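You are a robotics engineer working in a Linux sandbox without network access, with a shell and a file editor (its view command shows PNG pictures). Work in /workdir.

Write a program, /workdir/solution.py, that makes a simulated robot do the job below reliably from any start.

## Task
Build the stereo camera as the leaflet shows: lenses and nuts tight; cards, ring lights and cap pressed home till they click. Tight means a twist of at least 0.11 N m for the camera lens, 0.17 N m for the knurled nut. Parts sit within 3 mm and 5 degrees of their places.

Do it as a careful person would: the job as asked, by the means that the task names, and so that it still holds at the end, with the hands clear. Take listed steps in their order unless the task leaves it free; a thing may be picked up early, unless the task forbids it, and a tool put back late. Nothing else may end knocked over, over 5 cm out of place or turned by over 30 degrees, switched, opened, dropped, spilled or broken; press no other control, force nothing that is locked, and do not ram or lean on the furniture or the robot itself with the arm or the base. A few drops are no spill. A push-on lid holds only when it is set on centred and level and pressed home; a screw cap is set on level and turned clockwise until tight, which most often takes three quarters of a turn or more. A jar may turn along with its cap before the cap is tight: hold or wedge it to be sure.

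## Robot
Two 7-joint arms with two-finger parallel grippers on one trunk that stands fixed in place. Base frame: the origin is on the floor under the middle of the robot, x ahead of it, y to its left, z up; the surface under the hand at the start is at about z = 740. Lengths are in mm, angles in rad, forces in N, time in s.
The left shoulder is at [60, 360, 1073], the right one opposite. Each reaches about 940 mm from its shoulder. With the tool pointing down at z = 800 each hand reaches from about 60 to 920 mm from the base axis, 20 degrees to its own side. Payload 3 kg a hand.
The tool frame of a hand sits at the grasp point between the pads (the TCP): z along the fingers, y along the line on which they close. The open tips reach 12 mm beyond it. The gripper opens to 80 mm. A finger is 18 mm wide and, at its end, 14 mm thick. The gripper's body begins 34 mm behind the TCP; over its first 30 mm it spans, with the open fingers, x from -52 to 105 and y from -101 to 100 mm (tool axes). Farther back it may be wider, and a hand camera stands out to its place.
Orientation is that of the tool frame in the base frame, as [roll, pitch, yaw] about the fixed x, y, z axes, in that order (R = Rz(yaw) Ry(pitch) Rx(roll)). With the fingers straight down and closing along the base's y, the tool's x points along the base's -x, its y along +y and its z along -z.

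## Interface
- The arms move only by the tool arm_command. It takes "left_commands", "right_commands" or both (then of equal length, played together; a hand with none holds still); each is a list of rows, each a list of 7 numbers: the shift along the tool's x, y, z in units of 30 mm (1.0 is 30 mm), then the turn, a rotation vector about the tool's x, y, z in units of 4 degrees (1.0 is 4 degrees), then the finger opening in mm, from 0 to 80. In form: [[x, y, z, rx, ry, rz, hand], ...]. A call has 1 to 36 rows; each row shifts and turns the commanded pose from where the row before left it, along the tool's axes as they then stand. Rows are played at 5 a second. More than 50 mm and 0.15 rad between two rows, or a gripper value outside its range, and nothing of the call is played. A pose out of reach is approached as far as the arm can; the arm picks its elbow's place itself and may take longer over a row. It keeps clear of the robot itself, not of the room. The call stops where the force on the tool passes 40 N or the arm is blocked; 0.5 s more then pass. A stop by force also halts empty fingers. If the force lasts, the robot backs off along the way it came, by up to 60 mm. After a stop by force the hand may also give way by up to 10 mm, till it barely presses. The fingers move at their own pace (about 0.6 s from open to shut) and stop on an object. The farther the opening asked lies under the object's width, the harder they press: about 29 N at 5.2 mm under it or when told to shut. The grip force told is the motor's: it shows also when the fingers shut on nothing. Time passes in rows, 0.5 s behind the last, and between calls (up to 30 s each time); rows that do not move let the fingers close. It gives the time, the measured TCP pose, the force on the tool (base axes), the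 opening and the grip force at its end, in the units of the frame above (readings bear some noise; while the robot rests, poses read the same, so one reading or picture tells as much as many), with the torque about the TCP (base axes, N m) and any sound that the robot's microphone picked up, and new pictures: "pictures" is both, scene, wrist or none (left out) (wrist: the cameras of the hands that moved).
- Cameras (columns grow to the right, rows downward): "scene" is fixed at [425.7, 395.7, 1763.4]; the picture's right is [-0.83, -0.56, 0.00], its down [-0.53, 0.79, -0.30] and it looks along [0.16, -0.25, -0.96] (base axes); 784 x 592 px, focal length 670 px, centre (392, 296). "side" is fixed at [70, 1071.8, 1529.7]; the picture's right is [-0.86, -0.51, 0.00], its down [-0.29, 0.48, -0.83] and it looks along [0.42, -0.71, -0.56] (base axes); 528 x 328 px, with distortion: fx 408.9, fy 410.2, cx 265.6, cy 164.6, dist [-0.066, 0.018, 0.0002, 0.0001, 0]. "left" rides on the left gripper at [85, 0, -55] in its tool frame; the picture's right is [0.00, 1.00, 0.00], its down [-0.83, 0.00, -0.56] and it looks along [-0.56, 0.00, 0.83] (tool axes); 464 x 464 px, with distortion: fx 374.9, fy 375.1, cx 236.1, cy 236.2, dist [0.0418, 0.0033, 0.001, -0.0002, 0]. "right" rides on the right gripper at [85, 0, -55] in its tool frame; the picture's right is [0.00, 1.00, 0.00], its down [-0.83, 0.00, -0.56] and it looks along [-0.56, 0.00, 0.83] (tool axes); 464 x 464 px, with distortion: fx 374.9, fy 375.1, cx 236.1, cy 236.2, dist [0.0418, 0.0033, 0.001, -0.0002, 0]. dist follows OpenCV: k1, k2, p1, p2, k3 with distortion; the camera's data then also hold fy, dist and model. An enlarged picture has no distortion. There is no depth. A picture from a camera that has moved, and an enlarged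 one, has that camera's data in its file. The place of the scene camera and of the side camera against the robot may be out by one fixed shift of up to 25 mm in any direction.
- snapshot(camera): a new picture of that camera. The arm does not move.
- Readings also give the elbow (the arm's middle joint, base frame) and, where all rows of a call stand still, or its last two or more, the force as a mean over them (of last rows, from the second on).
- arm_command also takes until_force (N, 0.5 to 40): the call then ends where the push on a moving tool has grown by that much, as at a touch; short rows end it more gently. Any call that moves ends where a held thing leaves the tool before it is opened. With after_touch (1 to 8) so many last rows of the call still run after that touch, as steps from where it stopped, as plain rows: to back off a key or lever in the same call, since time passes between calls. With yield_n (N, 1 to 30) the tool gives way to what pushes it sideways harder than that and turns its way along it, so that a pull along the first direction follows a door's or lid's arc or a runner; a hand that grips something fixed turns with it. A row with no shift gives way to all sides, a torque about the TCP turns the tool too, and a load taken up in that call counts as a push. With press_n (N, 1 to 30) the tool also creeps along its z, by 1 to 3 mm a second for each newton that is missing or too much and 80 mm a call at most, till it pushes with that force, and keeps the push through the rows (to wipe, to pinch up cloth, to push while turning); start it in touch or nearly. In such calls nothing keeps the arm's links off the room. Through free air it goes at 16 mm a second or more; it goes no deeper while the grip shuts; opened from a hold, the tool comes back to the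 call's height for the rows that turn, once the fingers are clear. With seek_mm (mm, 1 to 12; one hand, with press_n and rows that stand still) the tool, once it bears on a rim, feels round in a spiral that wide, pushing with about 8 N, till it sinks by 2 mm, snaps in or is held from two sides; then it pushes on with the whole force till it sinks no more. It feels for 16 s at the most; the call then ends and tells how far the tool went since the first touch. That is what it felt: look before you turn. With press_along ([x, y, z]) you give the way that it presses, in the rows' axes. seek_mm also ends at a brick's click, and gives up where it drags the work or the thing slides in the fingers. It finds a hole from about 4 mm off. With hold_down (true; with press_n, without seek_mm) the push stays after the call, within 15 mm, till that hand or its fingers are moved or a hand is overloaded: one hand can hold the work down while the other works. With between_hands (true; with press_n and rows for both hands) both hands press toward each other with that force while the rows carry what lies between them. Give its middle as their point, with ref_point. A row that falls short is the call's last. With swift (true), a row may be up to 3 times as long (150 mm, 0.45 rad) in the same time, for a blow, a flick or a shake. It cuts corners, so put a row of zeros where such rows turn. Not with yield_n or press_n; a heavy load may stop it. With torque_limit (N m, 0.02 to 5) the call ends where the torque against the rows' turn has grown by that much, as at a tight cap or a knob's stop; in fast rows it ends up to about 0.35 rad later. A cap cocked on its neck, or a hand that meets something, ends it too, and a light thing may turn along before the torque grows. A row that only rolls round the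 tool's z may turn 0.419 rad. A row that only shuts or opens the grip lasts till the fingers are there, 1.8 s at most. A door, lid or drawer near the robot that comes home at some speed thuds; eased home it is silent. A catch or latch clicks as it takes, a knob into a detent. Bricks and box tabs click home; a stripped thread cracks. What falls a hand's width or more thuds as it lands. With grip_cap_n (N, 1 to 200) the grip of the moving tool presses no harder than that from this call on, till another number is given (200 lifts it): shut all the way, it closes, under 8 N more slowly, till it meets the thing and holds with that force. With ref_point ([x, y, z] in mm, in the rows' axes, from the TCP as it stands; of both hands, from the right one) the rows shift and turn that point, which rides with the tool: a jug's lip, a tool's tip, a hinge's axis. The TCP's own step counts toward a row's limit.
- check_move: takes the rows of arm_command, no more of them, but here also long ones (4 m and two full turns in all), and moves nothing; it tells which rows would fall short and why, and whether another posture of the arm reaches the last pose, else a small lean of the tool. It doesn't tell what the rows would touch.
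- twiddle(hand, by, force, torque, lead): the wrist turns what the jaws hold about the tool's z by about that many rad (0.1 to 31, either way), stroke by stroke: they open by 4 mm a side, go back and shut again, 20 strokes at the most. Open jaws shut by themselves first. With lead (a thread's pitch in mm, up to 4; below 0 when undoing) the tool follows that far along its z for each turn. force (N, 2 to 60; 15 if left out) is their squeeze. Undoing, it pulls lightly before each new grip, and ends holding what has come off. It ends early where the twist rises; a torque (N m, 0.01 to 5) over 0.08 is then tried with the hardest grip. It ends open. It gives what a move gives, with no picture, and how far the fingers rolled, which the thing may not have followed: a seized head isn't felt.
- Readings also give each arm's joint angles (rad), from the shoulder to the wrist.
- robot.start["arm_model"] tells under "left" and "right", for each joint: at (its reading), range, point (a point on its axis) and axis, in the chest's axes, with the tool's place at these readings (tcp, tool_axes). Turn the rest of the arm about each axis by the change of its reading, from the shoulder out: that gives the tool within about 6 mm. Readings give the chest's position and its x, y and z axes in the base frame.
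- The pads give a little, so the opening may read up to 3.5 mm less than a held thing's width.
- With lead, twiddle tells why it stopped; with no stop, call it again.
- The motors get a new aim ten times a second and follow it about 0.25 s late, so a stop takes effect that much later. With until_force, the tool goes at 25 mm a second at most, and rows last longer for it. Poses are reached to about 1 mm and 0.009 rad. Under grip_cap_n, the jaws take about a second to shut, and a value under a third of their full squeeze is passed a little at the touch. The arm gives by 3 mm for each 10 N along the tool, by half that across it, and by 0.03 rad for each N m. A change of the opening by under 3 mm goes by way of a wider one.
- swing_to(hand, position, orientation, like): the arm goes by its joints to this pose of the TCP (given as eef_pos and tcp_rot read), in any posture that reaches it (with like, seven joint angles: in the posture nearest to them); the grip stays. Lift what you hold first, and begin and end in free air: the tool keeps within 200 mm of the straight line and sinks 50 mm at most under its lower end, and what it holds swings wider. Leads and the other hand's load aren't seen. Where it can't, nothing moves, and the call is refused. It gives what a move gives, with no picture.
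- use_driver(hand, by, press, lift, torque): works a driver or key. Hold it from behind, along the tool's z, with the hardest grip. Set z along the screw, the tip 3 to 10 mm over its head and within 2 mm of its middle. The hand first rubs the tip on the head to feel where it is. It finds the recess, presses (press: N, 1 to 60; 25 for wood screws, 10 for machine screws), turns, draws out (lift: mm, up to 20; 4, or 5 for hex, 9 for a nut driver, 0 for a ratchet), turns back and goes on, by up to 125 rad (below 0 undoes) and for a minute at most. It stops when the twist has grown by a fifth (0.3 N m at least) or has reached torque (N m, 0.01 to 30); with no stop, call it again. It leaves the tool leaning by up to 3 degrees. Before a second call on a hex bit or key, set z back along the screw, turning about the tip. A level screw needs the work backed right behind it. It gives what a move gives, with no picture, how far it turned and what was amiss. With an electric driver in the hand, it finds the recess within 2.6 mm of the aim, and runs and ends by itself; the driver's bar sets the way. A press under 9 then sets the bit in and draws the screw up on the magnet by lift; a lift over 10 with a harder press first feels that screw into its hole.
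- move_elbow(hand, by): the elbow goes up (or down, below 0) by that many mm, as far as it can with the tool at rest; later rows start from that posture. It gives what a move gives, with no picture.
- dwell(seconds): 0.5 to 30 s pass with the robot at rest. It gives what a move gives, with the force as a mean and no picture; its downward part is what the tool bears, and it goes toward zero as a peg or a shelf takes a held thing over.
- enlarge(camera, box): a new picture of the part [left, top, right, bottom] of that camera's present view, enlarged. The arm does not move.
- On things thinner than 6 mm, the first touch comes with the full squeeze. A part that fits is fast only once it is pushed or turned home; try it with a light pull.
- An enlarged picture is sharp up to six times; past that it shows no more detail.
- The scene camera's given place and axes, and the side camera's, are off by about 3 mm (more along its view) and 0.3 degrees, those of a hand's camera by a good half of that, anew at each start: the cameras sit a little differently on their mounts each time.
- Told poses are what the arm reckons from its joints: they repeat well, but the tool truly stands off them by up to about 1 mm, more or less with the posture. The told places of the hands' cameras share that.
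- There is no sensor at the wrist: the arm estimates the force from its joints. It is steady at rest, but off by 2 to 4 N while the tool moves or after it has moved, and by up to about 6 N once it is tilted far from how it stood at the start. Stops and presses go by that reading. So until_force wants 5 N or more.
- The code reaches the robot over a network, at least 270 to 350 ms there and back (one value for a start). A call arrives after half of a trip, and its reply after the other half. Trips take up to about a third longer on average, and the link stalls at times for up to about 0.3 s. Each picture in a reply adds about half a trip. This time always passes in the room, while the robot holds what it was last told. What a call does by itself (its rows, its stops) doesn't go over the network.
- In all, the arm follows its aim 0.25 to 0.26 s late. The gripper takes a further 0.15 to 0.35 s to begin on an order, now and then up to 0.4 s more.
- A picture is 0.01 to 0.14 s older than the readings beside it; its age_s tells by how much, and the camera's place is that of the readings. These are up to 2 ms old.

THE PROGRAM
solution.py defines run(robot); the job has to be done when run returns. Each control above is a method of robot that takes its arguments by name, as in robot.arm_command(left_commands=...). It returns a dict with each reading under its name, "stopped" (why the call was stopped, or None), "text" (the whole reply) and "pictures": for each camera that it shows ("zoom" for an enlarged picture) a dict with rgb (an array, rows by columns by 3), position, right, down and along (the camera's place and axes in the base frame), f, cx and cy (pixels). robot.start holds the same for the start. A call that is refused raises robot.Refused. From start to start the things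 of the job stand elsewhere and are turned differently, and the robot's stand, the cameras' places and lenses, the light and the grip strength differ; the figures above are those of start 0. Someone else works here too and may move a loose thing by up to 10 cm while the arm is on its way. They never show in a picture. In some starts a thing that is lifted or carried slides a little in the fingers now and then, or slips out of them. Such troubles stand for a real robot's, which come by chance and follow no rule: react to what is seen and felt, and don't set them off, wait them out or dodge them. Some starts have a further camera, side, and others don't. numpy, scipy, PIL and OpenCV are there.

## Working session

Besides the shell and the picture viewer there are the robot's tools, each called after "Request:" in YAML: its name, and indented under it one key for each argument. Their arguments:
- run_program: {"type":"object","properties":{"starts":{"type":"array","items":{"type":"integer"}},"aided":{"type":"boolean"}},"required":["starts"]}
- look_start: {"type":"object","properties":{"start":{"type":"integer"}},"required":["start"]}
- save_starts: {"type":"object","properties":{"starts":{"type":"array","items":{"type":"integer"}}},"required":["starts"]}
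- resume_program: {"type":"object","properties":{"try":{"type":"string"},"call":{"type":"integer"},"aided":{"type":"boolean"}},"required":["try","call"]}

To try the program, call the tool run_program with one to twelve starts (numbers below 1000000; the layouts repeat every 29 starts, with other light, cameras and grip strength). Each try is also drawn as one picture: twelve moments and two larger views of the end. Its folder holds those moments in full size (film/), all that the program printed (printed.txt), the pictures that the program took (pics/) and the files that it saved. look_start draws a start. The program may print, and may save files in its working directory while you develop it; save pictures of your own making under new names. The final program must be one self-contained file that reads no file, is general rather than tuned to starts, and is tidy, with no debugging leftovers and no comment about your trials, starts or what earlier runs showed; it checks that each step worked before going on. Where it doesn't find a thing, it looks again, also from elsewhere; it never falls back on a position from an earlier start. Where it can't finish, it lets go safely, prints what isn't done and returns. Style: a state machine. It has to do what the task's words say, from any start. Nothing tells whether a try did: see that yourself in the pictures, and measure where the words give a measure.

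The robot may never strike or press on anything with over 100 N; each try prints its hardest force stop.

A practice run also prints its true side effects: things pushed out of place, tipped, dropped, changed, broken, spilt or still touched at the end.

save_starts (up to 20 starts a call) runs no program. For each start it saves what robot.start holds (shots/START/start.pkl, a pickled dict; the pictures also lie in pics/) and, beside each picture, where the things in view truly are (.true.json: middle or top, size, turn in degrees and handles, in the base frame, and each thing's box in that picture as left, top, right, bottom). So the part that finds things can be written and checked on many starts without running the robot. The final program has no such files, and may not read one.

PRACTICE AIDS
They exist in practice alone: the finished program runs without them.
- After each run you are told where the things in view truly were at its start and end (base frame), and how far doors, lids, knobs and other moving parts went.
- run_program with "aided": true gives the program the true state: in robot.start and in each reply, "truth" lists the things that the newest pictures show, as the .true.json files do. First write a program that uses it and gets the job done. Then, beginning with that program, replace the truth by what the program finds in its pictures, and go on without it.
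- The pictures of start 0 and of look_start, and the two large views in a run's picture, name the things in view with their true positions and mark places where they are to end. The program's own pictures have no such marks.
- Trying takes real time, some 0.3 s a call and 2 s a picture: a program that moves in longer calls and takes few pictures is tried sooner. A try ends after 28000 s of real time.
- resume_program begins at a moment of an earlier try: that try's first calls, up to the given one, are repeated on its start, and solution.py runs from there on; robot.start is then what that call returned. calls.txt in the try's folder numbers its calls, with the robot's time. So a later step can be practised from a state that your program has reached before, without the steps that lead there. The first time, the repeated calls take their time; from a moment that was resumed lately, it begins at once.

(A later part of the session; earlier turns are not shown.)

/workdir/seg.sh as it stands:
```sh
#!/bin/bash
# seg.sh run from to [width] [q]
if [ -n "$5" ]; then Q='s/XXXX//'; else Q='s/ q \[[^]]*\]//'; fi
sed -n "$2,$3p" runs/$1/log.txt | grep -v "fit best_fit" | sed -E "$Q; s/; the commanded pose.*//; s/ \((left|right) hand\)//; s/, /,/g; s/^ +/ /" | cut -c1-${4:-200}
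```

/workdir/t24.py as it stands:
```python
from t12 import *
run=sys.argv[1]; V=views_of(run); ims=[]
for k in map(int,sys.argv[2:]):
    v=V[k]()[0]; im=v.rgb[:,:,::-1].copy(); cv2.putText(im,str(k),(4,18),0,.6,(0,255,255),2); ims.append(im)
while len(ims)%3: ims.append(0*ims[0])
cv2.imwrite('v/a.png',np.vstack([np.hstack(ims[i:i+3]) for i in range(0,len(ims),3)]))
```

Request:
run_program:
  starts: [107,108,109,110,111,112,113,114,115,116,117,118]

```text
start 107: the program ran to its end; ended at 1097 s after 579 calls; force stops 0; side effects: none; picture: runs/036_start107/film.png
truly, at the start (base frame, mm): camera base middle [680.0, 0.0, 752.0], turned -90.0 degrees; camera cube middle [598.0, 195.0, 759.0], turned 180.0 degrees; camera cube middle [571.0, 422.0, 759.0], turned 97.0 degrees; pattern projector middle [777.0, 159.0, 771.0], turned -167.0 degrees; camera hood middle [869.0, 30.0, 782.0], turned 85.0 degrees; lens filter middle [595.0, -311.0, 747.0], turned 0.0 degrees; lens filter middle [771.0, -308.0, 747.0], turned 157.0 degrees; image card middle [775.0, 260.0, 769.0], turned -90.0 degrees; power card middle [775.0, 320.0, 769.0], turned -90.0 degrees; camera lens middle [651.0, -302.0, 755.0], turned -151.0 degrees; camera lens middle [596.0, -47.0, 755.0], turned 134.0 degrees; knurled nut middle [536.0, 210.0, 748.0], turned -171.0 degrees; ring light middle [595.0, -220.0, 749.0], turned -132.0 degrees; knurled nut middle [546.0, 65.0, 748.0], turned -115.0 degrees; ring light middle [642.0, -429.0, 749.0], turned -162.0 degrees; projector cap middle [751.0, -12.0, 747.0], turned 93.0 degrees
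truly, at the end (base frame, mm): camera base middle [679.0, 0.0, 752.0], turned -90.0 degrees; camera cube middle [731.0, -365.0, 759.0], turned -18.0 degrees; camera cube middle [680.0, -75.0, 771.0], turned 0.0 degrees; pattern projector middle [679.0, -4.0, 785.0], turned 90.0 degrees; camera hood middle [869.0, 30.0, 782.0], turned 85.0 degrees; lens filter middle [595.0, -311.0, 747.0], turned 0.0 degrees; lens filter middle [771.0, -308.0, 747.0], turned 157.0 degrees; image card middle [679.0, 36.0, 776.0], turned -90.0 degrees; power card middle [679.0, -38.0, 776.0], turned -90.0 degrees; camera lens middle [731.0, -365.0, 791.0], turned 80.0 degrees; camera lens middle [596.0, -47.0, 755.0], turned 134.0 degrees; knurled nut middle [536.0, 210.0, 748.0], turned -171.0 degrees; ring light middle [595.0, -220.0, 749.0], turned -132.0 degrees; knurled nut middle [546.0, 65.0, 748.0], turned -115.0 degrees; ring light middle [642.0, -429.0, 749.0], turned -162.0 degrees; projector cap middle [579.0, 304.0, 747.0], turned 93.0 degrees
Setback: the green card has left the fingers
Setback: the lens has left the fingers
Setback: the lens has left the fingers
Setback: the lens does not go in
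Setback: the lens does not go in
Setback: the lens does not go in
Setback: the lens does not go in
Setback: the lens does not go in
Setback: the lens does not go in
Setback: the lens does not go in
Setback: the lens does not go in
Setback: the lens does not go in
Setback: the lens does not go in
Setback: the lens does not go in
Setback: the lens does not go in
Setback: the lens does not go in
Setback: the lens does not go in
Setback: the lens does not go in
Not done: lens
Not done: lens
Not done: hood
Not done: nut
Not done: nut
Not done: filter
Not done: filter
Not done: ring light
Not done: ring light
Not done: cap

start 108: the program ran to its end; ended at 1029 s after 357 calls; force stops 0; side effects: none; picture: runs/036_start108/film.png
truly, at the start (base frame, mm): camera base middle [560.0, 179.0, 752.0], turned -91.0 degrees; camera cube middle [443.0, 510.0, 759.0], turned 4.0 degrees; camera cube middle [421.0, 413.0, 759.0], turned 83.0 degrees; pattern projector middle [583.0, 680.0, 771.0], turned 26.0 degrees; camera hood middle [704.0, 245.0, 782.0], turned -70.0 degrees; lens filter middle [508.0, -34.0, 747.0], turned 155.0 degrees; lens filter middle [696.0, -8.0, 747.0], turned -77.0 degrees; image card middle [675.0, 460.0, 769.0], turned -90.0 degrees; power card middle [675.0, 520.0, 769.0], turned -90.0 degrees; camera lens middle [455.0, -124.0, 755.0], turned 145.0 degrees; camera lens middle [438.0, 249.0, 755.0], turned -33.0 degrees; knurled nut middle [590.0, 384.0, 748.0], turned 22.0 degrees; ring light middle [545.0, -163.0, 749.0], turned -54.0 degrees; knurled nut middle [789.0, 460.0, 748.0], turned 178.0 degrees; ring light middle [462.0, 57.0, 749.0], turned -176.0 degrees; projector cap middle [699.0, -106.0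, 747.0], turned -89.0 degrees
truly, at the end (base frame, mm): camera base middle [559.0, 177.0, 752.0], turned -92.0 degrees; camera cube middle [562.0, 252.0, 771.0], turned -92.0 degrees; camera cube middle [557.0, 102.0, 771.0], turned -2.0 degrees; pattern projector middle [559.0, 177.0, 783.0], turned -92.0 degrees; camera hood middle [559.0, 177.0, 794.0], turned -92.0 degrees; lens filter middle [557.0, 102.0, 837.0], turned 162.0 degrees; lens filter middle [561.0, 251.0, 837.0], turned -62.0 degrees; image card middle [560.0, 215.0, 776.0], turned -92.0 degrees; power card middle [558.0, 139.0, 776.0], turned -92.0 degrees; camera lens middle [557.0, 102.0, 801.0], turned -162.0 degrees; camera lens middle [562.0, 252.0, 801.0], turned 6.0 degrees; knurled nut middle [554.0, 37.0, 765.0], turned 54.0 degrees; ring light middle [562.0, 252.0, 839.0], turned -26.0 degrees; knurled nut middle [563.0, 317.0, 765.0], turned 142.0 degrees; ring light middle [557.0, 102.0, 839.0], turned 106.0 degrees; projector cap middle [559.0, 177.0, 838.0], turned -62.0 degrees

start 109: the program ran to its end; ended at 1079 s after 371 calls; force stops 0; side effects: none; picture: runs/036_start109/film.png
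truly, at the start (base frame, mm): camera base middle [595.0, 75.0, 752.0], turned 93.0 degrees; camera cube middle [769.0, 442.0, 759.0], turned -108.0 degrees; camera cube middle [757.0, 338.0, 759.0], turned 92.0 degrees; pattern projector middle [809.0, 228.0, 771.0], turned 131.0 degrees; camera hood middle [698.0, 143.0, 782.0], turned -89.0 degrees; lens filter middle [476.0, -93.0, 747.0], turned -60.0 degrees; lens filter middle [446.0, 114.0, 747.0], turned -160.0 degrees; image card middle [675.0, 410.0, 769.0], turned -90.0 degrees; power card middle [675.0, 470.0, 769.0], turned -90.0 degrees; camera lens middle [495.0, -156.0, 755.0], turned -78.0 degrees; camera lens middle [773.0, -41.0, 755.0], turned 85.0 degrees; knurled nut middle [424.0, 532.0, 748.0], turned -17.0 degrees; ring light middle [784.0, 77.0, 749.0], turned -174.0 degrees; knurled nut middle [574.0, 425.0, 748.0], turned 119.0 degrees; ring light middle [687.0, -163.0, 749.0], turned 94.0 degrees; projector cap middle [499.0, -254.0, 747.0], turned -128.0 degrees
truly, at the end (base frame, mm): camera base middle [595.0, 77.0, 752.0], turned 93.0 degrees; camera cube middle [598.0, 2.0, 771.0], turned -178.0 degrees; camera cube middle [592.0, 152.0, 771.0], turned 93.0 degrees; pattern projector middle [595.0, 77.0, 783.0], turned 92.0 degrees; camera hood middle [596.0, 77.0, 794.0], turned -87.0 degrees; lens filter middle [599.0, 2.0, 837.0], turned -57.0 degrees; lens filter middle [592.0, 151.0, 837.0], turned -173.0 degrees; image card middle [597.0, 39.0, 776.0], turned -87.0 degrees; power card middle [594.0, 114.0, 776.0], turned -87.0 degrees; camera lens middle [598.0, 2.0, 801.0], turned -26.0 degrees; camera lens middle [592.0, 152.0, 801.0], turned 143.0 degrees; knurled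 nut middle [601.0, -63.0, 765.0], turned -63.0 degrees; ring light middle [593.0, 152.0, 839.0], turned -171.0 degrees; knurled nut middle [589.0, 216.0, 765.0], turned 92.0 degrees; ring light middle [599.0, 2.0, 839.0], turned 112.0 degrees; projector cap middle [596.0, 77.0, 838.0], turned -50.0 degrees
Setback: the lens is not where it was thought to be

start 110: the program ran to its end; ended at 1249 s after 482 calls; force stops 0; side effects: none; picture: runs/036_start110/film.png
truly, at the start (base frame, mm): camera base middle [694.0, 4.0, 752.0], turned -91.0 degrees; camera cube middle [695.0, 413.0, 759.0], turned 98.0 degrees; camera cube middle [522.0, 92.0, 759.0], turned 122.0 degrees; pattern projector middle [609.0, 131.0, 771.0], turned 7.0 degrees; camera hood middle [800.0, 50.0, 782.0], turned -90.0 degrees; lens filter middle [565.0, -85.0, 747.0], turned -147.0 degrees; lens filter middle [755.0, -324.0, 747.0], turned 150.0 degrees; image card middle [775.0, 260.0, 769.0], turned -90.0 degrees; power card middle [775.0, 320.0, 769.0], turned -90.0 degrees; camera lens middle [823.0, -170.0, 755.0], turned -135.0 degrees; camera lens middle [683.0, -212.0, 755.0], turned -124.0 degrees; knurled nut middle [687.0, 492.0, 748.0], turned -65.0 degrees; ring light middle [634.0, -290.0, 749.0], turned 121.0 degrees; knurled nut middle [709.0, 367.0, 748.0], turned 8.0 degrees; ring light middle [553.0, -373.0, 749.0], turned 91.0 degrees; projector cap middle [549.0, -198.0, 747.0], turned -9.0 degrees
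truly, at the end (base frame, mm): camera base middle [695.0, 5.0, 752.0], turned -93.0 degrees; camera cube middle [691.0, -70.0, 771.0], turned 88.0 degrees; camera cube middle [698.0, 79.0, 771.0], turned 87.0 degrees; pattern projector middle [695.0, 5.0, 783.0], turned 88.0 degrees; camera hood middle [694.0, 6.0, 794.0], turned 87.0 degrees; lens filter middle [697.0, 80.0, 837.0], turned -90.0 degrees; lens filter middle [691.0, -69.0, 837.0], turned 177.0 degrees; image card middle [696.0, 43.0, 776.0], turned 88.0 degrees; power card middle [693.0, -33.0, 776.0], turned -92.0 degrees; camera lens middle [691.0, -70.0, 801.0], turned -81.0 degrees; camera lens middle [698.0, 79.0, 801.0], turned -75.0 degrees; knurled nut middle [689.0, -135.0, 765.0], turned -7.0 degrees; ring light middle [691.0, -69.0, 839.0], turned 147.0 degrees; knurled nut middle [701.0, 145.0, 765.0], turned -74.0 degrees; ring light middle [697.0, 81.0, 839.0], turned 134.0 degrees; projector cap middle [694.0, 6.0, 838.0], turned 4.0 degrees
Setback: the green card has left the fingers
Setback: the nut has left the fingers
Setback: the ring light has left the fingers
Setback: the ring light has left the fingers

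start 111: the program ran to its end; ended at 1146 s after 438 calls; force stops 0; side effects: none; picture: runs/036_start111/film.png
truly, at the start (base frame, mm): camera base middle [665.0, 127.0, 752.0], turned -91.0 degrees; camera cube middle [750.0, 577.0, 759.0], turned -65.0 degrees; camera cube middle [562.0, 357.0, 759.0], turned 102.0 degrees; pattern projector middle [764.0, 488.0, 771.0], turned -144.0 degrees; camera hood middle [881.0, 73.0, 782.0], turned 95.0 degrees; lens filter middle [830.0, -290.0, 747.0], turned 179.0 degrees; lens filter middle [582.0, 40.0, 747.0], turned 141.0 degrees; image card middle [775.0, 360.0, 769.0], turned -90.0 degrees; power card middle [775.0, 420.0, 769.0], turned -90.0 degrees; camera lens middle [869.0, -127.0, 755.0], turned -153.0 degrees; camera lens middle [573.0, -183.0, 755.0], turned -75.0 degrees; knurled nut middle [634.0, 339.0, 748.0], turned -24.0 degrees; ring light middle [757.0, 65.0, 749.0], turned -4.0 degrees; knurled nut middle [636.0, 472.0, 748.0], turned 106.0 degrees; ring light middle [728.0, -177.0, 749.0], turned 102.0 degrees; projector cap middle [670.0, -310.0, 747.0], turned -62.0 degrees
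truly, at the end (base frame, mm): camera base middle [663.0, 127.0, 752.0], turned -91.0 degrees; camera cube middle [662.0, 52.0, 771.0], turned -91.0 degrees; camera cube middle [665.0, 202.0, 771.0], turned 89.0 degrees; pattern projector middle [663.0, 127.0, 783.0], turned 89.0 degrees; camera hood middle [663.0, 128.0, 794.0], turned 89.0 degrees; lens filter middle [664.0, 202.0, 837.0], turned 178.0 degrees; lens filter middle [661.0, 53.0, 837.0], turned 81.0 degrees; image card middle [664.0, 165.0, 776.0], turned -91.0 degrees; power card middle [662.0, 89.0, 776.0], turned -90.0 degrees; camera lens middle [662.0, 52.0, 801.0], turned -82.0 degrees; camera lens middle [665.0, 202.0, 801.0], turned -3.0 degrees; knurled nut middle [660.0, -13.0, 765.0], turned -6.0 degrees; ring light middle [661.0, 53.0, 839.0], turned 110.0 degrees; knurled nut middle [666.0, 267.0, 765.0], turned 51.0 degrees; ring light middle [665.0, 203.0, 839.0], turned 116.0 degrees; projector cap middle [663.0, 128.0, 838.0], turned -33.0 degrees
Setback: the cube is not where it was thought to be
Setback: the nut has left the fingers
Setback: the ring light has left the fingers

start 112: the program ran to its end; ended at 1279 s after 461 calls; force stops 0; side effects: none; picture: runs/036_start112/film.png
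truly, at the start (base frame, mm): camera base middle [680.0, 100.0, 752.0], turned -90.0 degrees; camera cube middle [585.0, 116.0, 759.0], turned -33.0 degrees; camera cube middle [520.0, 90.0, 759.0], turned -161.0 degrees; pattern projector middle [563.0, 203.0, 771.0], turned 52.0 degrees; camera hood middle [783.0, 103.0, 782.0], turned -86.0 degrees; lens filter middle [897.0, -162.0, 747.0], turned 141.0 degrees; lens filter middle [563.0, -69.0, 747.0], turned -101.0 degrees; image card middle [775.0, 360.0, 769.0], turned -90.0 degrees; power card middle [775.0, 420.0, 769.0], turned -90.0 degrees; camera lens middle [694.0, -110.0, 755.0], turned -15.0 degrees; camera lens middle [716.0, -160.0, 755.0], turned -5.0 degrees; knurled nut middle [678.0, 394.0, 748.0], turned -148.0 degrees; ring light middle [817.0, -125.0, 749.0], turned -143.0 degrees; knurled nut middle [710.0, 310.0, 748.0], turned -75.0 degrees; ring light middle [583.0, -163.0, 749.0], turned -147.0 degrees; projector cap middle [664.0, -260.0, 747.0], turned 108.0 degrees
truly, at the end (base frame, mm): camera base middle [681.0, 102.0, 752.0], turned -92.0 degrees; camera cube middle [679.0, 27.0, 771.0], turned -92.0 degrees; camera cube middle [683.0, 177.0, 771.0], turned 178.0 degrees; pattern projector middle [681.0, 102.0, 783.0], turned 89.0 degrees; camera hood middle [681.0, 102.0, 794.0], turned -92.0 degrees; lens filter middle [678.0, 27.0, 837.0], turned -176.0 degrees; lens filter middle [684.0, 178.0, 837.0], turned -73.0 degrees; image card middle [682.0, 140.0, 776.0], turned -92.0 degrees; power card middle [680.0, 64.0, 776.0], turned 88.0 degrees; camera lens middle [683.0, 177.0, 801.0], turned 39.0 degrees; camera lens middle [679.0, 27.0, 801.0], turned 47.0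 degrees; knurled nut middle [685.0, 242.0, 765.0], turned 141.0 degrees; ring light middle [678.0, 27.0, 839.0], turned -100.0 degrees; knurled nut middle [677.0, -38.0, 765.0], turned 7.0 degrees; ring light middle [684.0, 177.0, 839.0], turned -119.0 degrees; projector cap middle [681.0, 102.0, 838.0], turned 136.0 degrees
Setback: the green card has left the fingers

start 113: the program ran to its end; ended at 1108 s after 386 calls; force stops 0; side effects: none; picture: runs/036_start113/film.png
truly, at the start (base frame, mm): camera base middle [744.0, 79.0, 752.0], turned -90.0 degrees; camera cube middle [585.0, 119.0, 759.0], turned -141.0 degrees; camera cube middle [847.0, 487.0, 759.0], turned 32.0 degrees; pattern projector middle [644.0, 128.0, 771.0], turned -123.0 degrees; camera hood middle [837.0, 117.0, 782.0], turned -91.0 degrees; lens filter middle [626.0, -164.0, 747.0], turned 73.0 degrees; lens filter middle [832.0, -341.0, 747.0], turned -62.0 degrees; image card middle [825.0, 360.0, 769.0], turned -90.0 degrees; power card middle [825.0, 420.0, 769.0], turned -90.0 degrees; camera lens middle [656.0, 51.0, 755.0], turned -85.0 degrees; camera lens middle [624.0, -24.0, 755.0], turned -26.0 degrees; knurled nut middle [652.0, 279.0, 748.0], turned -142.0 degrees; ring light middle [697.0, -247.0, 749.0], turned 9.0 degrees; knurled nut middle [740.0, 391.0, 748.0], turned 34.0 degrees; ring light middle [901.0, -192.0, 749.0], turned -107.0 degrees; projector cap middle [626.0, -234.0, 747.0], turned -88.0 degrees
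truly, at the end (base frame, mm): camera base middle [748.0, 78.0, 752.0], turned -92.0 degrees; camera cube middle [749.0, 153.0, 771.0], turned 178.0 degrees; camera cube middle [745.0, 3.0, 771.0], turned 88.0 degrees; pattern projector middle [748.0, 78.0, 783.0], turned -92.0 degrees; camera hood middle [748.0, 79.0, 794.0], turned -92.0 degrees; lens filter middle [750.0, 154.0, 837.0], turned 87.0 degrees; lens filter middle [746.0, 3.0, 837.0], turned -34.0 degrees; image card middle [749.0, 116.0, 776.0], turned -92.0 degrees; power card middle [746.0, 40.0, 776.0], turned -92.0 degrees; camera lens middle [745.0, 3.0, 801.0], turned -106.0 degrees; camera lens middle [749.0, 153.0, 801.0], turned 42.0 degrees; knurled nut middle [744.0, -62.0, 765.0], turned -84.0 degrees; ring light middle [750.0, 154.0, 839.0], turned 37.0 degrees; knurled nut middle [752.0, 218.0, 765.0], turned -31.0 degrees; ring light middle [746.0, 4.0, 839.0], turned -63.0 degrees; projector cap middle [748.0, 79.0, 838.0], turned -60.0 degrees

start 114: the program ran to its end; ended at 1249 s after 479 calls; force stops 0; side effects: none; picture: runs/036_start114/film.png
truly, at the start (base frame, mm): camera base middle [644.0, 119.0, 752.0], turned -80.0 degrees; camera cube middle [599.0, 582.0, 759.0], turned -42.0 degrees; camera cube middle [470.0, 281.0, 759.0], turned 33.0 degrees; pattern projector middle [685.0, 478.0, 771.0], turned -49.0 degrees; camera hood middle [802.0, 97.0, 782.0], turned 101.0 degrees; lens filter middle [577.0, -226.0, 747.0], turned 95.0 degrees; lens filter middle [521.0, 150.0, 747.0], turned 47.0 degrees; image card middle [725.0, 360.0, 769.0], turned -90.0 degrees; power card middle [725.0, 420.0, 769.0], turned -90.0 degrees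; camera lens middle [535.0, -312.0, 755.0], turned 117.0 degrees; camera lens middle [555.0, -105.0, 755.0], turned -68.0 degrees; knurled nut middle [540.0, 355.0, 748.0], turned -107.0 degrees; ring light middle [709.0, -314.0, 749.0], turned -128.0 degrees; knurled nut middle [851.0, 347.0, 748.0], turned 142.0 degrees; ring light middle [744.0, -128.0, 749.0], turned 3.0 degrees; projector cap middle [514.0, 69.0, 747.0], turned 135.0 degrees
truly, at the end (base frame, mm): camera base middle [642.0, 118.0, 752.0], turned -81.0 degrees; camera cube middle [654.0, 43.0, 771.0], turned -81.0 degrees; camera cube middle [631.0, 192.0, 771.0], turned 9.0 degrees; pattern projector middle [643.0, 117.0, 783.0], turned -81.0 degrees; camera hood middle [642.0, 119.0, 794.0], turned 99.0 degrees; lens filter middle [653.0, 44.0, 837.0], turned 119.0 degrees; lens filter middle [630.0, 193.0, 837.0], turned -3.0 degrees; image card middle [637.0, 155.0, 776.0], turned -81.0 degrees; power card middle [648.0, 80.0, 776.0], turned -81.0 degrees; camera lens middle [654.0, 43.0, 801.0], turned -151.0 degrees; camera lens middle [631.0, 192.0, 801.0], turned -7.0 degrees; knurled nut middle [663.0, -21.0, 765.0], turned -80.0 degrees; ring light middle [653.0, 45.0, 839.0], turned -81.0 degrees; knurled nut middle [621.0, 256.0, 765.0], turned 115.0 degrees; ring light middle [631.0, 193.0, 839.0], turned -3.0 degrees; projector cap middle [642.0, 119.0, 838.0], turned -172.0 degrees
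Setback: the lens is not where it was thought to be
Setback: the green card has left the fingers
Setback: the cube is not where it was thought to be
Setback: the lens has left the fingers

start 115: the program ran to its end; ended at 1179 s after 453 calls; force stops 0; side effects: none; picture: runs/036_start115/film.png
truly, at the start (base frame, mm): camera base middle [645.0, 108.0, 752.0], turned -94.0 degrees; camera cube middle [535.0, 393.0, 759.0], turned -109.0 degrees; camera cube middle [655.0, 379.0, 759.0], turned 52.0 degrees; pattern projector middle [831.0, 267.0, 771.0], turned -45.0 degrees; camera hood middle [787.0, -67.0, 782.0], turned -89.0 degrees; lens filter middle [547.0, 13.0, 747.0], turned -78.0 degrees; lens filter middle [646.0, -403.0, 747.0], turned -22.0 degrees; image card middle [725.0, 360.0, 769.0], turned -90.0 degrees; power card middle [725.0, 420.0, 769.0], turned -90.0 degrees; camera lens middle [547.0, 77.0, 755.0], turned 171.0 degrees; camera lens middle [641.0, -130.0, 755.0], turned 152.0 degrees; knurled nut middle [780.0, 384.0, 748.0], turned 46.0 degrees; ring light middle [599.0, -236.0, 749.0], turned 58.0 degrees; knurled nut middle [531.0, 209.0, 748.0], turned 62.0 degrees; ring light middle [702.0, -272.0, 749.0], turned -36.0 degrees; projector cap middle [503.0, -345.0, 747.0], turned 164.0 degrees
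truly, at the end (base frame, mm): camera base middle [644.0, 100.0, 752.0], turned -95.0 degrees; camera cube middle [651.0, 175.0, 771.0], turned 175.0 degrees; camera cube middle [638.0, 25.0, 771.0], turned -5.0 degrees; pattern projector middle [644.0, 100.0, 783.0], turned -95.0 degrees; camera hood middle [645.0, 101.0, 794.0], turned -95.0 degrees; lens filter middle [652.0, 176.0, 837.0], turned -126.0 degrees; lens filter middle [639.0, 26.0, 837.0], turned 15.0 degrees; image card middle [648.0, 138.0, 776.0], turned -95.0 degrees; power card middle [641.0, 62.0, 776.0], turned -95.0 degrees; camera lens middle [651.0, 175.0, 801.0], turned -79.0 degrees; camera lens middle [638.0, 25.0, 801.0], turned -143.0 degrees; knurled nut middle [656.0, 239.0, 765.0], turned -44.0 degrees; ring light middle [651.0, 175.0, 839.0], turned 68.0 degrees; knurled nut middle [633.0, -40.0, 765.0], turned 19.0 degrees; ring light middle [639.0, 26.0, 839.0], turned -11.0 degrees; projector cap middle [645.0, 101.0, 838.0], turned -156.0 degrees
Setback: the cube has left the fingers
Setback: the nut does not go in
Setback: the nut has left the fingers
Setback: the nut is not where it was thought to be

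start 116: the program ran to its end; ended at 1090 s after 398 calls; force stops 0; side effects: none; picture: runs/036_start116/film.png
truly, at the start (base frame, mm): camera base middle [559.0, 181.0, 752.0], turned 89.0 degrees; camera cube middle [592.0, 382.0, 759.0], turned 149.0 degrees; camera cube middle [844.0, 499.0, 759.0], turned -112.0 degrees; pattern projector middle [831.0, 428.0, 771.0], turned -128.0 degrees; camera hood middle [774.0, 221.0, 782.0], turned -113.0 degrees; lens filter middle [802.0, -45.0, 747.0], turned -93.0 degrees; lens filter middle [702.0, -49.0, 747.0], turned 156.0 degrees; image card middle [725.0, 410.0, 769.0], turned -90.0 degrees; power card middle [725.0, 470.0, 769.0], turned -90.0 degrees; camera lens middle [605.0, -233.0, 755.0], turned -65.0 degrees; camera lens middle [752.0, -197.0, 755.0], turned 3.0 degrees; knurled nut middle [572.0, 481.0, 748.0], turned 138.0 degrees; ring light middle [538.0, -28.0, 749.0], turned -76.0 degrees; knurled nut middle [659.0, 308.0, 748.0], turned -15.0 degrees; ring light middle [491.0, -152.0, 749.0], turned -33.0 degrees; projector cap middle [646.0, -2.0, 747.0], turned 78.0 degrees
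truly, at the end (base frame, mm): camera base middle [553.0, 181.0, 752.0], turned 88.0 degrees; camera cube middle [550.0, 106.0, 771.0], turned 88.0 degrees; camera cube middle [556.0, 256.0, 771.0], turned 178.0 degrees; pattern projector middle [553.0, 181.0, 783.0], turned -92.0 degrees; camera hood middle [553.0, 180.0, 794.0], turned -92.0 degrees; lens filter middle [556.0, 255.0, 837.0], turned -53.0 degrees; lens filter middle [550.0, 105.0, 837.0], turned 167.0 degrees; image card middle [551.0, 143.0, 776.0], turned -92.0 degrees; power card middle [554.0, 219.0, 776.0], turned -93.0 degrees; camera lens middle [556.0, 256.0, 801.0], turned 23.0 degrees; camera lens middle [550.0, 106.0, 801.0], turned 72.0 degrees; knurled nut middle [547.0, 41.0, 765.0], turned 128.0 degrees; ring light middle [556.0, 255.0, 839.0], turned -78.0 degrees; knurled nut middle [559.0, 321.0, 765.0], turned 110.0 degrees; ring light middle [550.0, 105.0, 839.0], turned -5.0 degrees; projector cap middle [553.0, 180.0, 838.0], turned 90.0 degrees
Setback: the nut has left the fingers

start 117: the program ran to its end; ended at 1010 s after 340 calls; force stops 0; side effects: none; picture: runs/036_start117/film.png
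truly, at the start (base frame, mm): camera base middle [579.0, 223.0, 752.0], turned -87.0 degrees; camera cube middle [739.0, 367.0, 759.0], turned 5.0 degrees; camera cube middle [534.0, 567.0, 759.0], turned 133.0 degrees; pattern projector middle [539.0, 668.0, 771.0], turned 151.0 degrees; camera hood middle [720.0, 2.0, 782.0], turned -91.0 degrees; lens filter middle [818.0, 131.0, 747.0], turned -40.0 degrees; lens filter middle [519.0, -41.0, 747.0], turned -117.0 degrees; image card middle [725.0, 460.0, 769.0], turned -90.0 degrees; power card middle [725.0, 520.0, 769.0], turned -90.0 degrees; camera lens middle [826.0, 33.0, 755.0], turned 159.0 degrees; camera lens middle [456.0, 168.0, 755.0], turned 81.0 degrees; knurled nut middle [484.0, 420.0, 748.0], turned 57.0 degrees; ring light middle [782.0, -244.0, 749.0], turned -115.0 degrees; knurled nut middle [694.0, 584.0, 748.0], turned 165.0 degrees; ring light middle [523.0, -132.0, 749.0], turned 70.0 degrees; projector cap middle [705.0, -215.0, 747.0], turned 65.0 degrees
truly, at the end (base frame, mm): camera base middle [579.0, 223.0, 752.0], turned -87.0 degrees; camera cube middle [583.0, 148.0, 771.0], turned 3.0 degrees; camera cube middle [576.0, 298.0, 771.0], turned 93.0 degrees; pattern projector middle [579.0, 223.0, 783.0], turned 93.0 degrees; camera hood middle [580.0, 224.0, 794.0], turned -87.0 degrees; lens filter middle [583.0, 149.0, 837.0], turned -67.0 degrees; lens filter middle [576.0, 299.0, 837.0], turned -84.0 degrees; image card middle [577.0, 261.0, 776.0], turned -87.0 degrees; power card middle [581.0, 185.0, 776.0], turned -87.0 degrees; camera lens middle [583.0, 148.0, 801.0], turned -66.0 degrees; camera lens middle [576.0, 298.0, 801.0], turned 108.0 degrees;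 knurled nut middle [586.0, 83.0, 765.0], turned 72.0 degrees; ring light middle [583.0, 149.0, 839.0], turned -82.0 degrees; knurled nut middle [572.0, 363.0, 765.0], turned 86.0 degrees; ring light middle [576.0, 299.0, 839.0], turned 103.0 degrees; projector cap middle [580.0, 224.0, 838.0], turned 97.0 degrees

start 118: the program ran to its end; ended at 1105 s after 415 calls; force stops 1, the hardest at 40 N; side effects: none; picture: runs/036_start118/film.png
truly, at the start (base frame, mm): camera base middle [703.0, 86.0, 752.0], turned -89.0 degrees; camera cube middle [531.0, 439.0, 759.0], turned -112.0 degrees; camera cube middle [557.0, 523.0, 759.0], turned 86.0 degrees; pattern projector middle [741.0, 450.0, 771.0], turned -24.0 degrees; camera hood middle [847.0, 64.0, 782.0], turned -91.0 degrees; lens filter middle [569.0, -230.0, 747.0], turned -91.0 degrees; lens filter middle [550.0, -300.0, 747.0], turned -125.0 degrees; image card middle [775.0, 310.0, 769.0], turned -90.0 degrees; power card middle [775.0, 370.0, 769.0], turned -90.0 degrees; camera lens middle [541.0, -55.0, 755.0], turned -29.0 degrees; camera lens middle [508.0, -214.0, 755.0], turned -115.0 degrees; knurled nut middle [837.0, 401.0, 748.0], turned -95.0 degrees; ring light middle [762.0, -423.0, 749.0], turned 72.0 degrees; knurled nut middle [612.0, 341.0, 748.0], turned -93.0 degrees; ring light middle [775.0, -268.0, 749.0], turned 12.0 degrees; projector cap middle [685.0, -223.0, 747.0], turned 111.0 degrees
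truly, at the end (base frame, mm): camera base middle [705.0, 90.0, 752.0], turned -90.0 degrees; camera cube middle [705.0, 165.0, 771.0], turned 180.0 degrees; camera cube middle [704.0, 15.0, 771.0], turned 0.0 degrees; pattern projector middle [704.0, 90.0, 783.0], turned -90.0 degrees; camera hood middle [705.0, 91.0, 794.0], turned -90.0 degrees; lens filter middle [706.0, 166.0, 837.0], turned -63.0 degrees; lens filter middle [706.0, 16.0, 837.0], turned -95.0 degrees; image card middle [705.0, 128.0, 776.0], turned -90.0 degrees; power card middle [704.0, 52.0, 776.0], turned -90.0 degrees; camera lens middle [705.0, 165.0, 801.0], turned 43.0 degrees; camera lens middle [704.0, 15.0, 801.0], turned -59.0 degrees; knurled nut middle [706.0, 230.0, 765.0], turned -161.0 degrees; ring light middle [705.0, 16.0, 839.0], turned 87.0 degrees; knurled nut middle [703.0, -50.0, 765.0], turned -111.0 degrees; ring light middle [706.0, 166.0, 839.0], turned 12.0 degrees; projector cap middle [705.0, 91.0, 838.0], turned 125.0 degrees
Setback: the left arm was stopped in row 16 (left hand): the force on the tool passed its limit at 40 N (the readings are from after the stop)
Setback: the fingers did not get hold of the filter
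```

```bash
cd /workdir && grep -n -E "^(!!|end|   (plan|identify|likeliest))" runs/036_start107/log.txt | cut -c1-200 | head -40; grep -n -E "^(!!|end|   (identify|likeliest))" runs/036_start118/log.txt | cut -c1-200
```

```text
33:   plan left cap relocate 29.0 [752.1, -9.95, 756.38, -30.0, -10.0, 0.0] -> [580.0, 304.0, 756.38, -30.0, -10.0, 0.0] cost 8.76 cpu 2.57
58:   plan left green card step 9.7 [775.92, 258.87, 784.0, 0.37, 0.0, 0.0] -> [680.33, 38.41, 791.0, -0.15, 0.0, 0.0] cost 0.42 cpu 0.51
69:!! carry Setback the green card has left the fingers 
99:   identify green card sure 0.92 [776.09, 260.99, 768.71] lean 0 guess [776.2, 261.12, 769.0] 
101:   plan left green card step 9.7 [776.09, 260.99, 783.71, 0.07, 0.0, 0.0] -> [680.99, 38.17, 791.0, -0.26, 0.0, 0.0] cost 0.42 cpu 0.43
140:   plan left blue card step 9.7 [776.29, 318.83, 784.0, 0.6, 0.0, 0.0] -> [679.95, -36.77, 790.93, -0.15, 0.0, 0.0] cost 0.42 cpu 0.27
179:   plan left projector step 33.8 [778.31, 157.14, 777.0, 13.29, 0.0, 0.0] -> [679.93, 0.73, 789.07, -90.06, 0.0, 0.0] cost 0.3 cpu 0.26
217:   plan left cube step 29.7 [599.49, 194.15, 765.0, -90.13, 0.0, 0.0] -> [680.04, 76.1, 777.22, -90.12, 0.0, 0.0] cost 0.16 cpu 0.39
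255:   plan left cube step 29.7 [571.64, 421.37, 765.0, 6.25, 0.0, 0.0] -> [679.66, -74.05, 777.08, -90.09, 0.0, 0.0] cost 0.18 cpu 0.31
295:   plan right lens step 29.2 [650.39, -300.38, 772.5, 45.0, 0.0, 0.0] -> [679.89, 75.48, 817.46, 114.87, 0.0, 0.0] cost 0.17 cpu 0.38
307:!! carry Setback the lens has left the fingers 
328:   likeliest lens 6 merit 0.58 [660.0, -336.0, 755.65] 
340:   identify lens sure 0.76 [658.6, -336.5, 756.23] lean 90 guess [660.0, -336.0, 755.65] 
342:   plan right lens tumble 29.3 [660.13, -342.95, 765.1, 103.33, -34.0, 0.0] -> [660.13, -342.95, 762.23, 103.33, 56.34, 0.0] cost 29.0 cpu 0.28
367:   identify lens sure 0.87 [662.92, -353.06, 755.65] lean 0 guess [662.18, -351.61, 755.65] 
369:   plan right lens step 29.2 [662.92, -353.06, 772.5, 41.11, 0.0, 0.0] -> [680.91, 76.42, 817.46, 114.8, 0.0, 0.0] cost 0.17 cpu 0.27
380:!! carry Setback the lens has left the fingers 
412:   identify lens sure 0.96 [661.99, -351.74, 755.65] lean 0 guess [661.78, -350.85, 755.65] 
414:   plan right lens step 29.2 [661.99, -351.74, 772.5, 41.98, 0.0, 0.0] -> [680.72, 76.29, 817.46, 114.81, 0.0, 0.0] cost 0.16 cpu 0.28
443:!! set_down Setback the lens does not go in 
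470:!! set_down Setback the lens does not go in 
497:!! set_down Setback the lens does not go in 
542:   likeliest lens 6 merit 0.53 [668.0, -344.0, 755.65] 
554:   identify lens sure 0.63 [669.92, -345.31, 754.73] lean 90 guess [668.0, -344.0, 755.65] 
556:   plan right lens tumble 29.3 [666.15, -348.47, 756.93, 40.06, -30.0, 0.0] -> [666.15, -348.47, 761.46, 70.06, 55.5, 0.0] cost 29.69 cpu 0.19
582:   identify lens sure 0.51 [664.94, -349.25, 754.76] lean 90 guess [665.54, -350.17, 755.65] 
584:   plan right lens tumble 29.3 [662.05, -357.05, 756.0, 69.67, -22.0, 0.0] -> [662.05, -357.05, 765.43, 69.67, 59.0, 0.0] cost 32.93 cpu 0.18
601:!! set_down Setback the lens does not go in 
611:!! set_down Setback the lens does not go in 
621:!! set_down Setback the lens does not go in 
666:   identify lens sure 0.51 [667.28, -341.74, 754.77] lean 90 guess [665.18, -348.15, 754.76] 
668:   plan right lens tumble 29.3 [664.37, -349.53, 756.0, 69.52, -22.0, 0.0] -> [664.37, -349.53, 765.43, 99.52, 59.0, 0.0] cost 33.14 cpu 0.15
685:!! set_down Setback the lens does not go in 
695:!! set_down Setback the lens does not go in 
705:!! set_down Setback the lens does not go in 
752:   identify lens sure 0.55 [669.11, -338.66, 754.79] lean 90 guess [667.38, -340.6, 754.77] 
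754:   plan right lens tumble 29.3 [666.13, -346.43, 758.25, 69.02, -22.0, 0.0] -> [692.0, -328.0, 765.78, 69.02, 59.0, 0.0] cost 34.82 cpu 0.23
780:   identify lens sure 0.53 [691.07, -328.68, 754.7] lean 90 guess [691.24, -329.98, 755.65] 
782:   plan right lens tumble 29.3 [690.16, -331.06, 762.44, -111.1, 51.0, 0.0] -> [690.16, -331.06, 760.74, 8.9, -30.0, 0.0] cost 26.12 cpu 0.25
799:!! set_down Setback the lens does not go in 
409:!! set_down Setback the left arm was stopped in row 16 (left hand): the force on the tool passed its limit at 40 N (the readings are from after the stop) 
653:!! grasp Setback the fingers did not get hold of the filter 
684:   identify filter sure 0.88 [596.53, -179.38, 747.1] lean 0 guess [570.12, -229.28, 747.1] 
882:end 1105.2 15
```

```bash
cd /workdir && export OMP_NUM_THREADS=1; ./seg.sh 036_start107 414 525 190; python t24.py 036_start107 $(sed -n 414,560p runs/036_start107/log.txt | grep look | awk '{print $2}' | sed -n '2p;3p;4p;5p;13p;14p')
```

```text
 plan right lens step 29.2 [661.99,-351.74,772.5,41.98,0.0,0.0] -> [680.72,76.29,817.46,114.81,0.0,0.0] cost 0.16 cpu 0.28
== approach 402.8 5
 . 220 407.9 r 10  [662.0,-351.9,844.2] F [0.0,1.0,-0.9] Tz -0.17 w 42.2 0.1 
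 look 63 [662.0,-351.9,844.2,41.92,0.0,-0.03]
 fit approach lens 1 score 0.96 n 174 moved [0.27,0.08,0.0] [0.0,0.0,0.0] at [662.26,-351.65,740.0] -78.0 
== grasp 407.9 5
 . 223 410.5 r 4  [662.3,-351.6,791.3] F [0.4,1.4,1.1] Tz -0.14 w 42.2 0.1 
 . 224 412.3 r 5 {'until': 10} [662.6,-351.5,772.4] F [-0.8,-0.1,-0.1] Tz 0.03 w 42.2 0.1 
 . 225 414.0 r 2 {'grip_': 200} [662.5,-351.5,772.4] F [-0.2,-0.2,0.5] Tz -0.07 w 28.9 12.2 
== carry 414.0 5
 . 226 419.2 r 22  [681.9,75.8,865.2] F [0.5,-0.6,-1.6] Tz 0.0 w 28.9 12.5 
 look 64 [681.9,75.8,865.2,114.51,-0.17,-0.09]
 fit locate_assembly base 6 score 0.69 n 527 moved [0.14,-0.14,0.42] [0.0,0.0,0.01] at [679.83,0.73,740.42] -90.3 
 fit locate_assembly cube 1 score 0.78 n 222 moved [-0.33,0.2,0.0] [0.0,0.0,0.01] at [679.92,75.93,752.42] -90.3 
== set_down 419.2 5
 . 228 421.7 r 2  [679.6,77.0,847.4] F [1.9,0.0,-0.4] Tz -0.12 w 28.9 12.3 
 . 229 423.1 r 1  [679.7,76.8,847.4] F [1.2,-0.1,0.0] Tz -0.08 w 28.9 29.6 
 . 230 424.8 r 4 {'until': 9} [679.6,77.8,829.4] F [0.2,1.1,-0.3] Tz 0.03 w 28.9 29.6 
 . 231 427.2 r 8 {'until': 6} [679.3,77.0,823.2] F [0.8,-0.4,0.4] Tz -0.02 w 28.9 30.0 ["stopped in row 8: force
 . 232 429.2 r 5 {'until': 12} [679.3,77.2,823.1] F [0.8,0.5,0.3] Tz -0.02 w 28.9 30.0 ["stopped in row 5: force
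 . 233 436.6 r 33 {'press': 3} [678.8,77.1,823.0] F [0.4,0.0,2.7] Tz 0.12 w 28.9 30.2 
!! set_down Setback the lens does not go in 
== recover 436.6 5
 . 234 438.3 l 3  [419.9,570.4,1040.3] F [1.3,-1.7,-0.8] Tz 0.01 w 61.8 0.0 
== carry 438.3 5
 . 235 440.6 r 7  [680.2,76.8,863.9] F [0.9,0.4,-1.1] Tz 0.01 w 28.9 29.8 
 look 65 [680.2,76.8,863.9,114.51,0.17,-0.21]
 fit locate_assembly base 6 score 0.47 n 536 moved [0.07,-0.06,0.3] [0.0,0.0,0.02] at [679.69,0.82,740.3] -90.5 
 fit locate_assembly cube 1 score 0.04 n 216 moved [0.2,-0.2,0.0] [0.0,0.0,0.0] at [680.2,75.82,752.3] -90.5 
== set_down 440.6 5
 . 237 443.0 r 2  [678.6,78.2,846.7] F [-1.3,0.2,-1.7] Tz -0.14 w 28.9 29.7 
 . 238 444.0 r 1  [678.5,78.1,846.5] F [-0.3,0.2,-2.3] Tz -0.08 w 28.9 29.8 
 . 239 445.7 r 4 {'until': 9} [679.4,78.3,832.7] F [-0.5,-0.1,5.6] Tz -0.02 w 28.9 29.7 
 . 240 447.5 r 8 {'until': 6} [678.7,76.9,832.4] F [0.6,-0.1,-1.0] Tz -0.01 w 28.9 29.9 ["stopped in row 5: force
 . 241 449.5 r 10 {'until': 12} [678.6,76.8,832.5] F [-0.3,0.4,1.8] Tz -0.19 w 28.9 29.8 ["stopped in row 5: force
 . 242 456.9 r 33 {'press': 3} [678.3,76.7,822.9] F [0.4,-0.3,2.6] Tz -0.03 w 28.9 29.5 
!! set_down Setback the lens does not go in 
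== recover 456.9 5
 . 243 458.8 l 3  [419.8,570.3,1040.3] F [0.3,-0.3,-0.7] Tz -0.04 w 69.6 0.0 
== carry 458.8 5
 . 244 461.1 r 7  [681.0,76.1,863.3] F [0.3,0.1,-0.7] Tz -0.15 w 28.9 30.0 
 look 66 [681.0,76.1,863.3,115.03,0.11,0.21]
 fit locate_assembly base 6 score 0.45 n 542 moved [0.1,-0.07,0.38] [0.0,0.0,0.04] at [679.51,0.69,740.38] -90.4 
 fit locate_assembly cube 1 score 0.05 n 221 moved [0.07,0.24,0.0] [0.0,0.0,0.01] at [680.03,75.93,752.38] -90.4 
== set_down 461.1 5
 . 246 463.5 r 2  [679.2,77.9,847.6] F [-0.3,1.0,-1.1] Tz -0.05 w 28.9 29.8 
 . 247 464.6 r 1  [678.9,77.5,846.9] F [0.3,0.2,-2.0] Tz -0.03 w 28.9 29.4 
 . 248 466.2 r 4 {'until': 9} [679.0,77.5,828.7] F [0.9,0.0,-1.1] Tz 0.0 w 28.9 29.3 
 . 249 468.6 r 8 {'until': 6} [678.2,77.2,822.9] F [0.3,0.7,0.6] Tz 0.03 w 28.9 29.4 ["stopped in row 7: force
 . 250 470.6 r 5 {'until': 12} [679.4,77.3,822.7] F [-0.4,-0.4,1.2] Tz -0.15 w 28.9 29.7 ["stopped in row 5: force
 . 251 478.1 r 33 {'press': 3} [678.7,77.3,822.5] F [-0.7,-0.4,3.2] Tz -0.02 w 28.9 30.0 
!! set_down Setback the lens does not go in 
== recover 478.1 5
 . 252 479.9 l 3  [419.7,570.3,1040.3] F [1.6,-0.8,-0.7] Tz -0.07 w 77.7 0.1 
 STALE
== carry 479.9 5
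 . 253 485.0 r 21  [661.8,-351.8,863.1] F [-0.4,0.1,-1.7] Tz -0.09 w 28.5 29.6 
 look 67 [661.8,-351.8,863.1,41.8,-0.17,-0.02]
 STALE
== set_down 485.0 5
 . 255 487.5 r 4  [663.1,-350.3,795.7] F [0.3,0.3,-0.1] Tz -0.03 w 28.5 29.3 
 . 256 489.2 r 4 {'until': 9} [663.4,-350.1,780.0] F [-0.5,1.4,3.3] Tz 0.03 w 28.9 29.3 
 . 257 491.4 r 7 {'until': 6} [663.3,-350.2,768.6] F [0.4,0.0,3.1] Tz -0.05 w 28.9 29.4 
 STALE
== put_down 491.4 5
 . 258 494.9 r 10  [662.8,-350.2,843.2] F [0.5,0.4,0.4] Tz -0.2 w 37.7 0.1 
 STALE
== choose 494.9 5
 STALE
== survey 494.9 5
```

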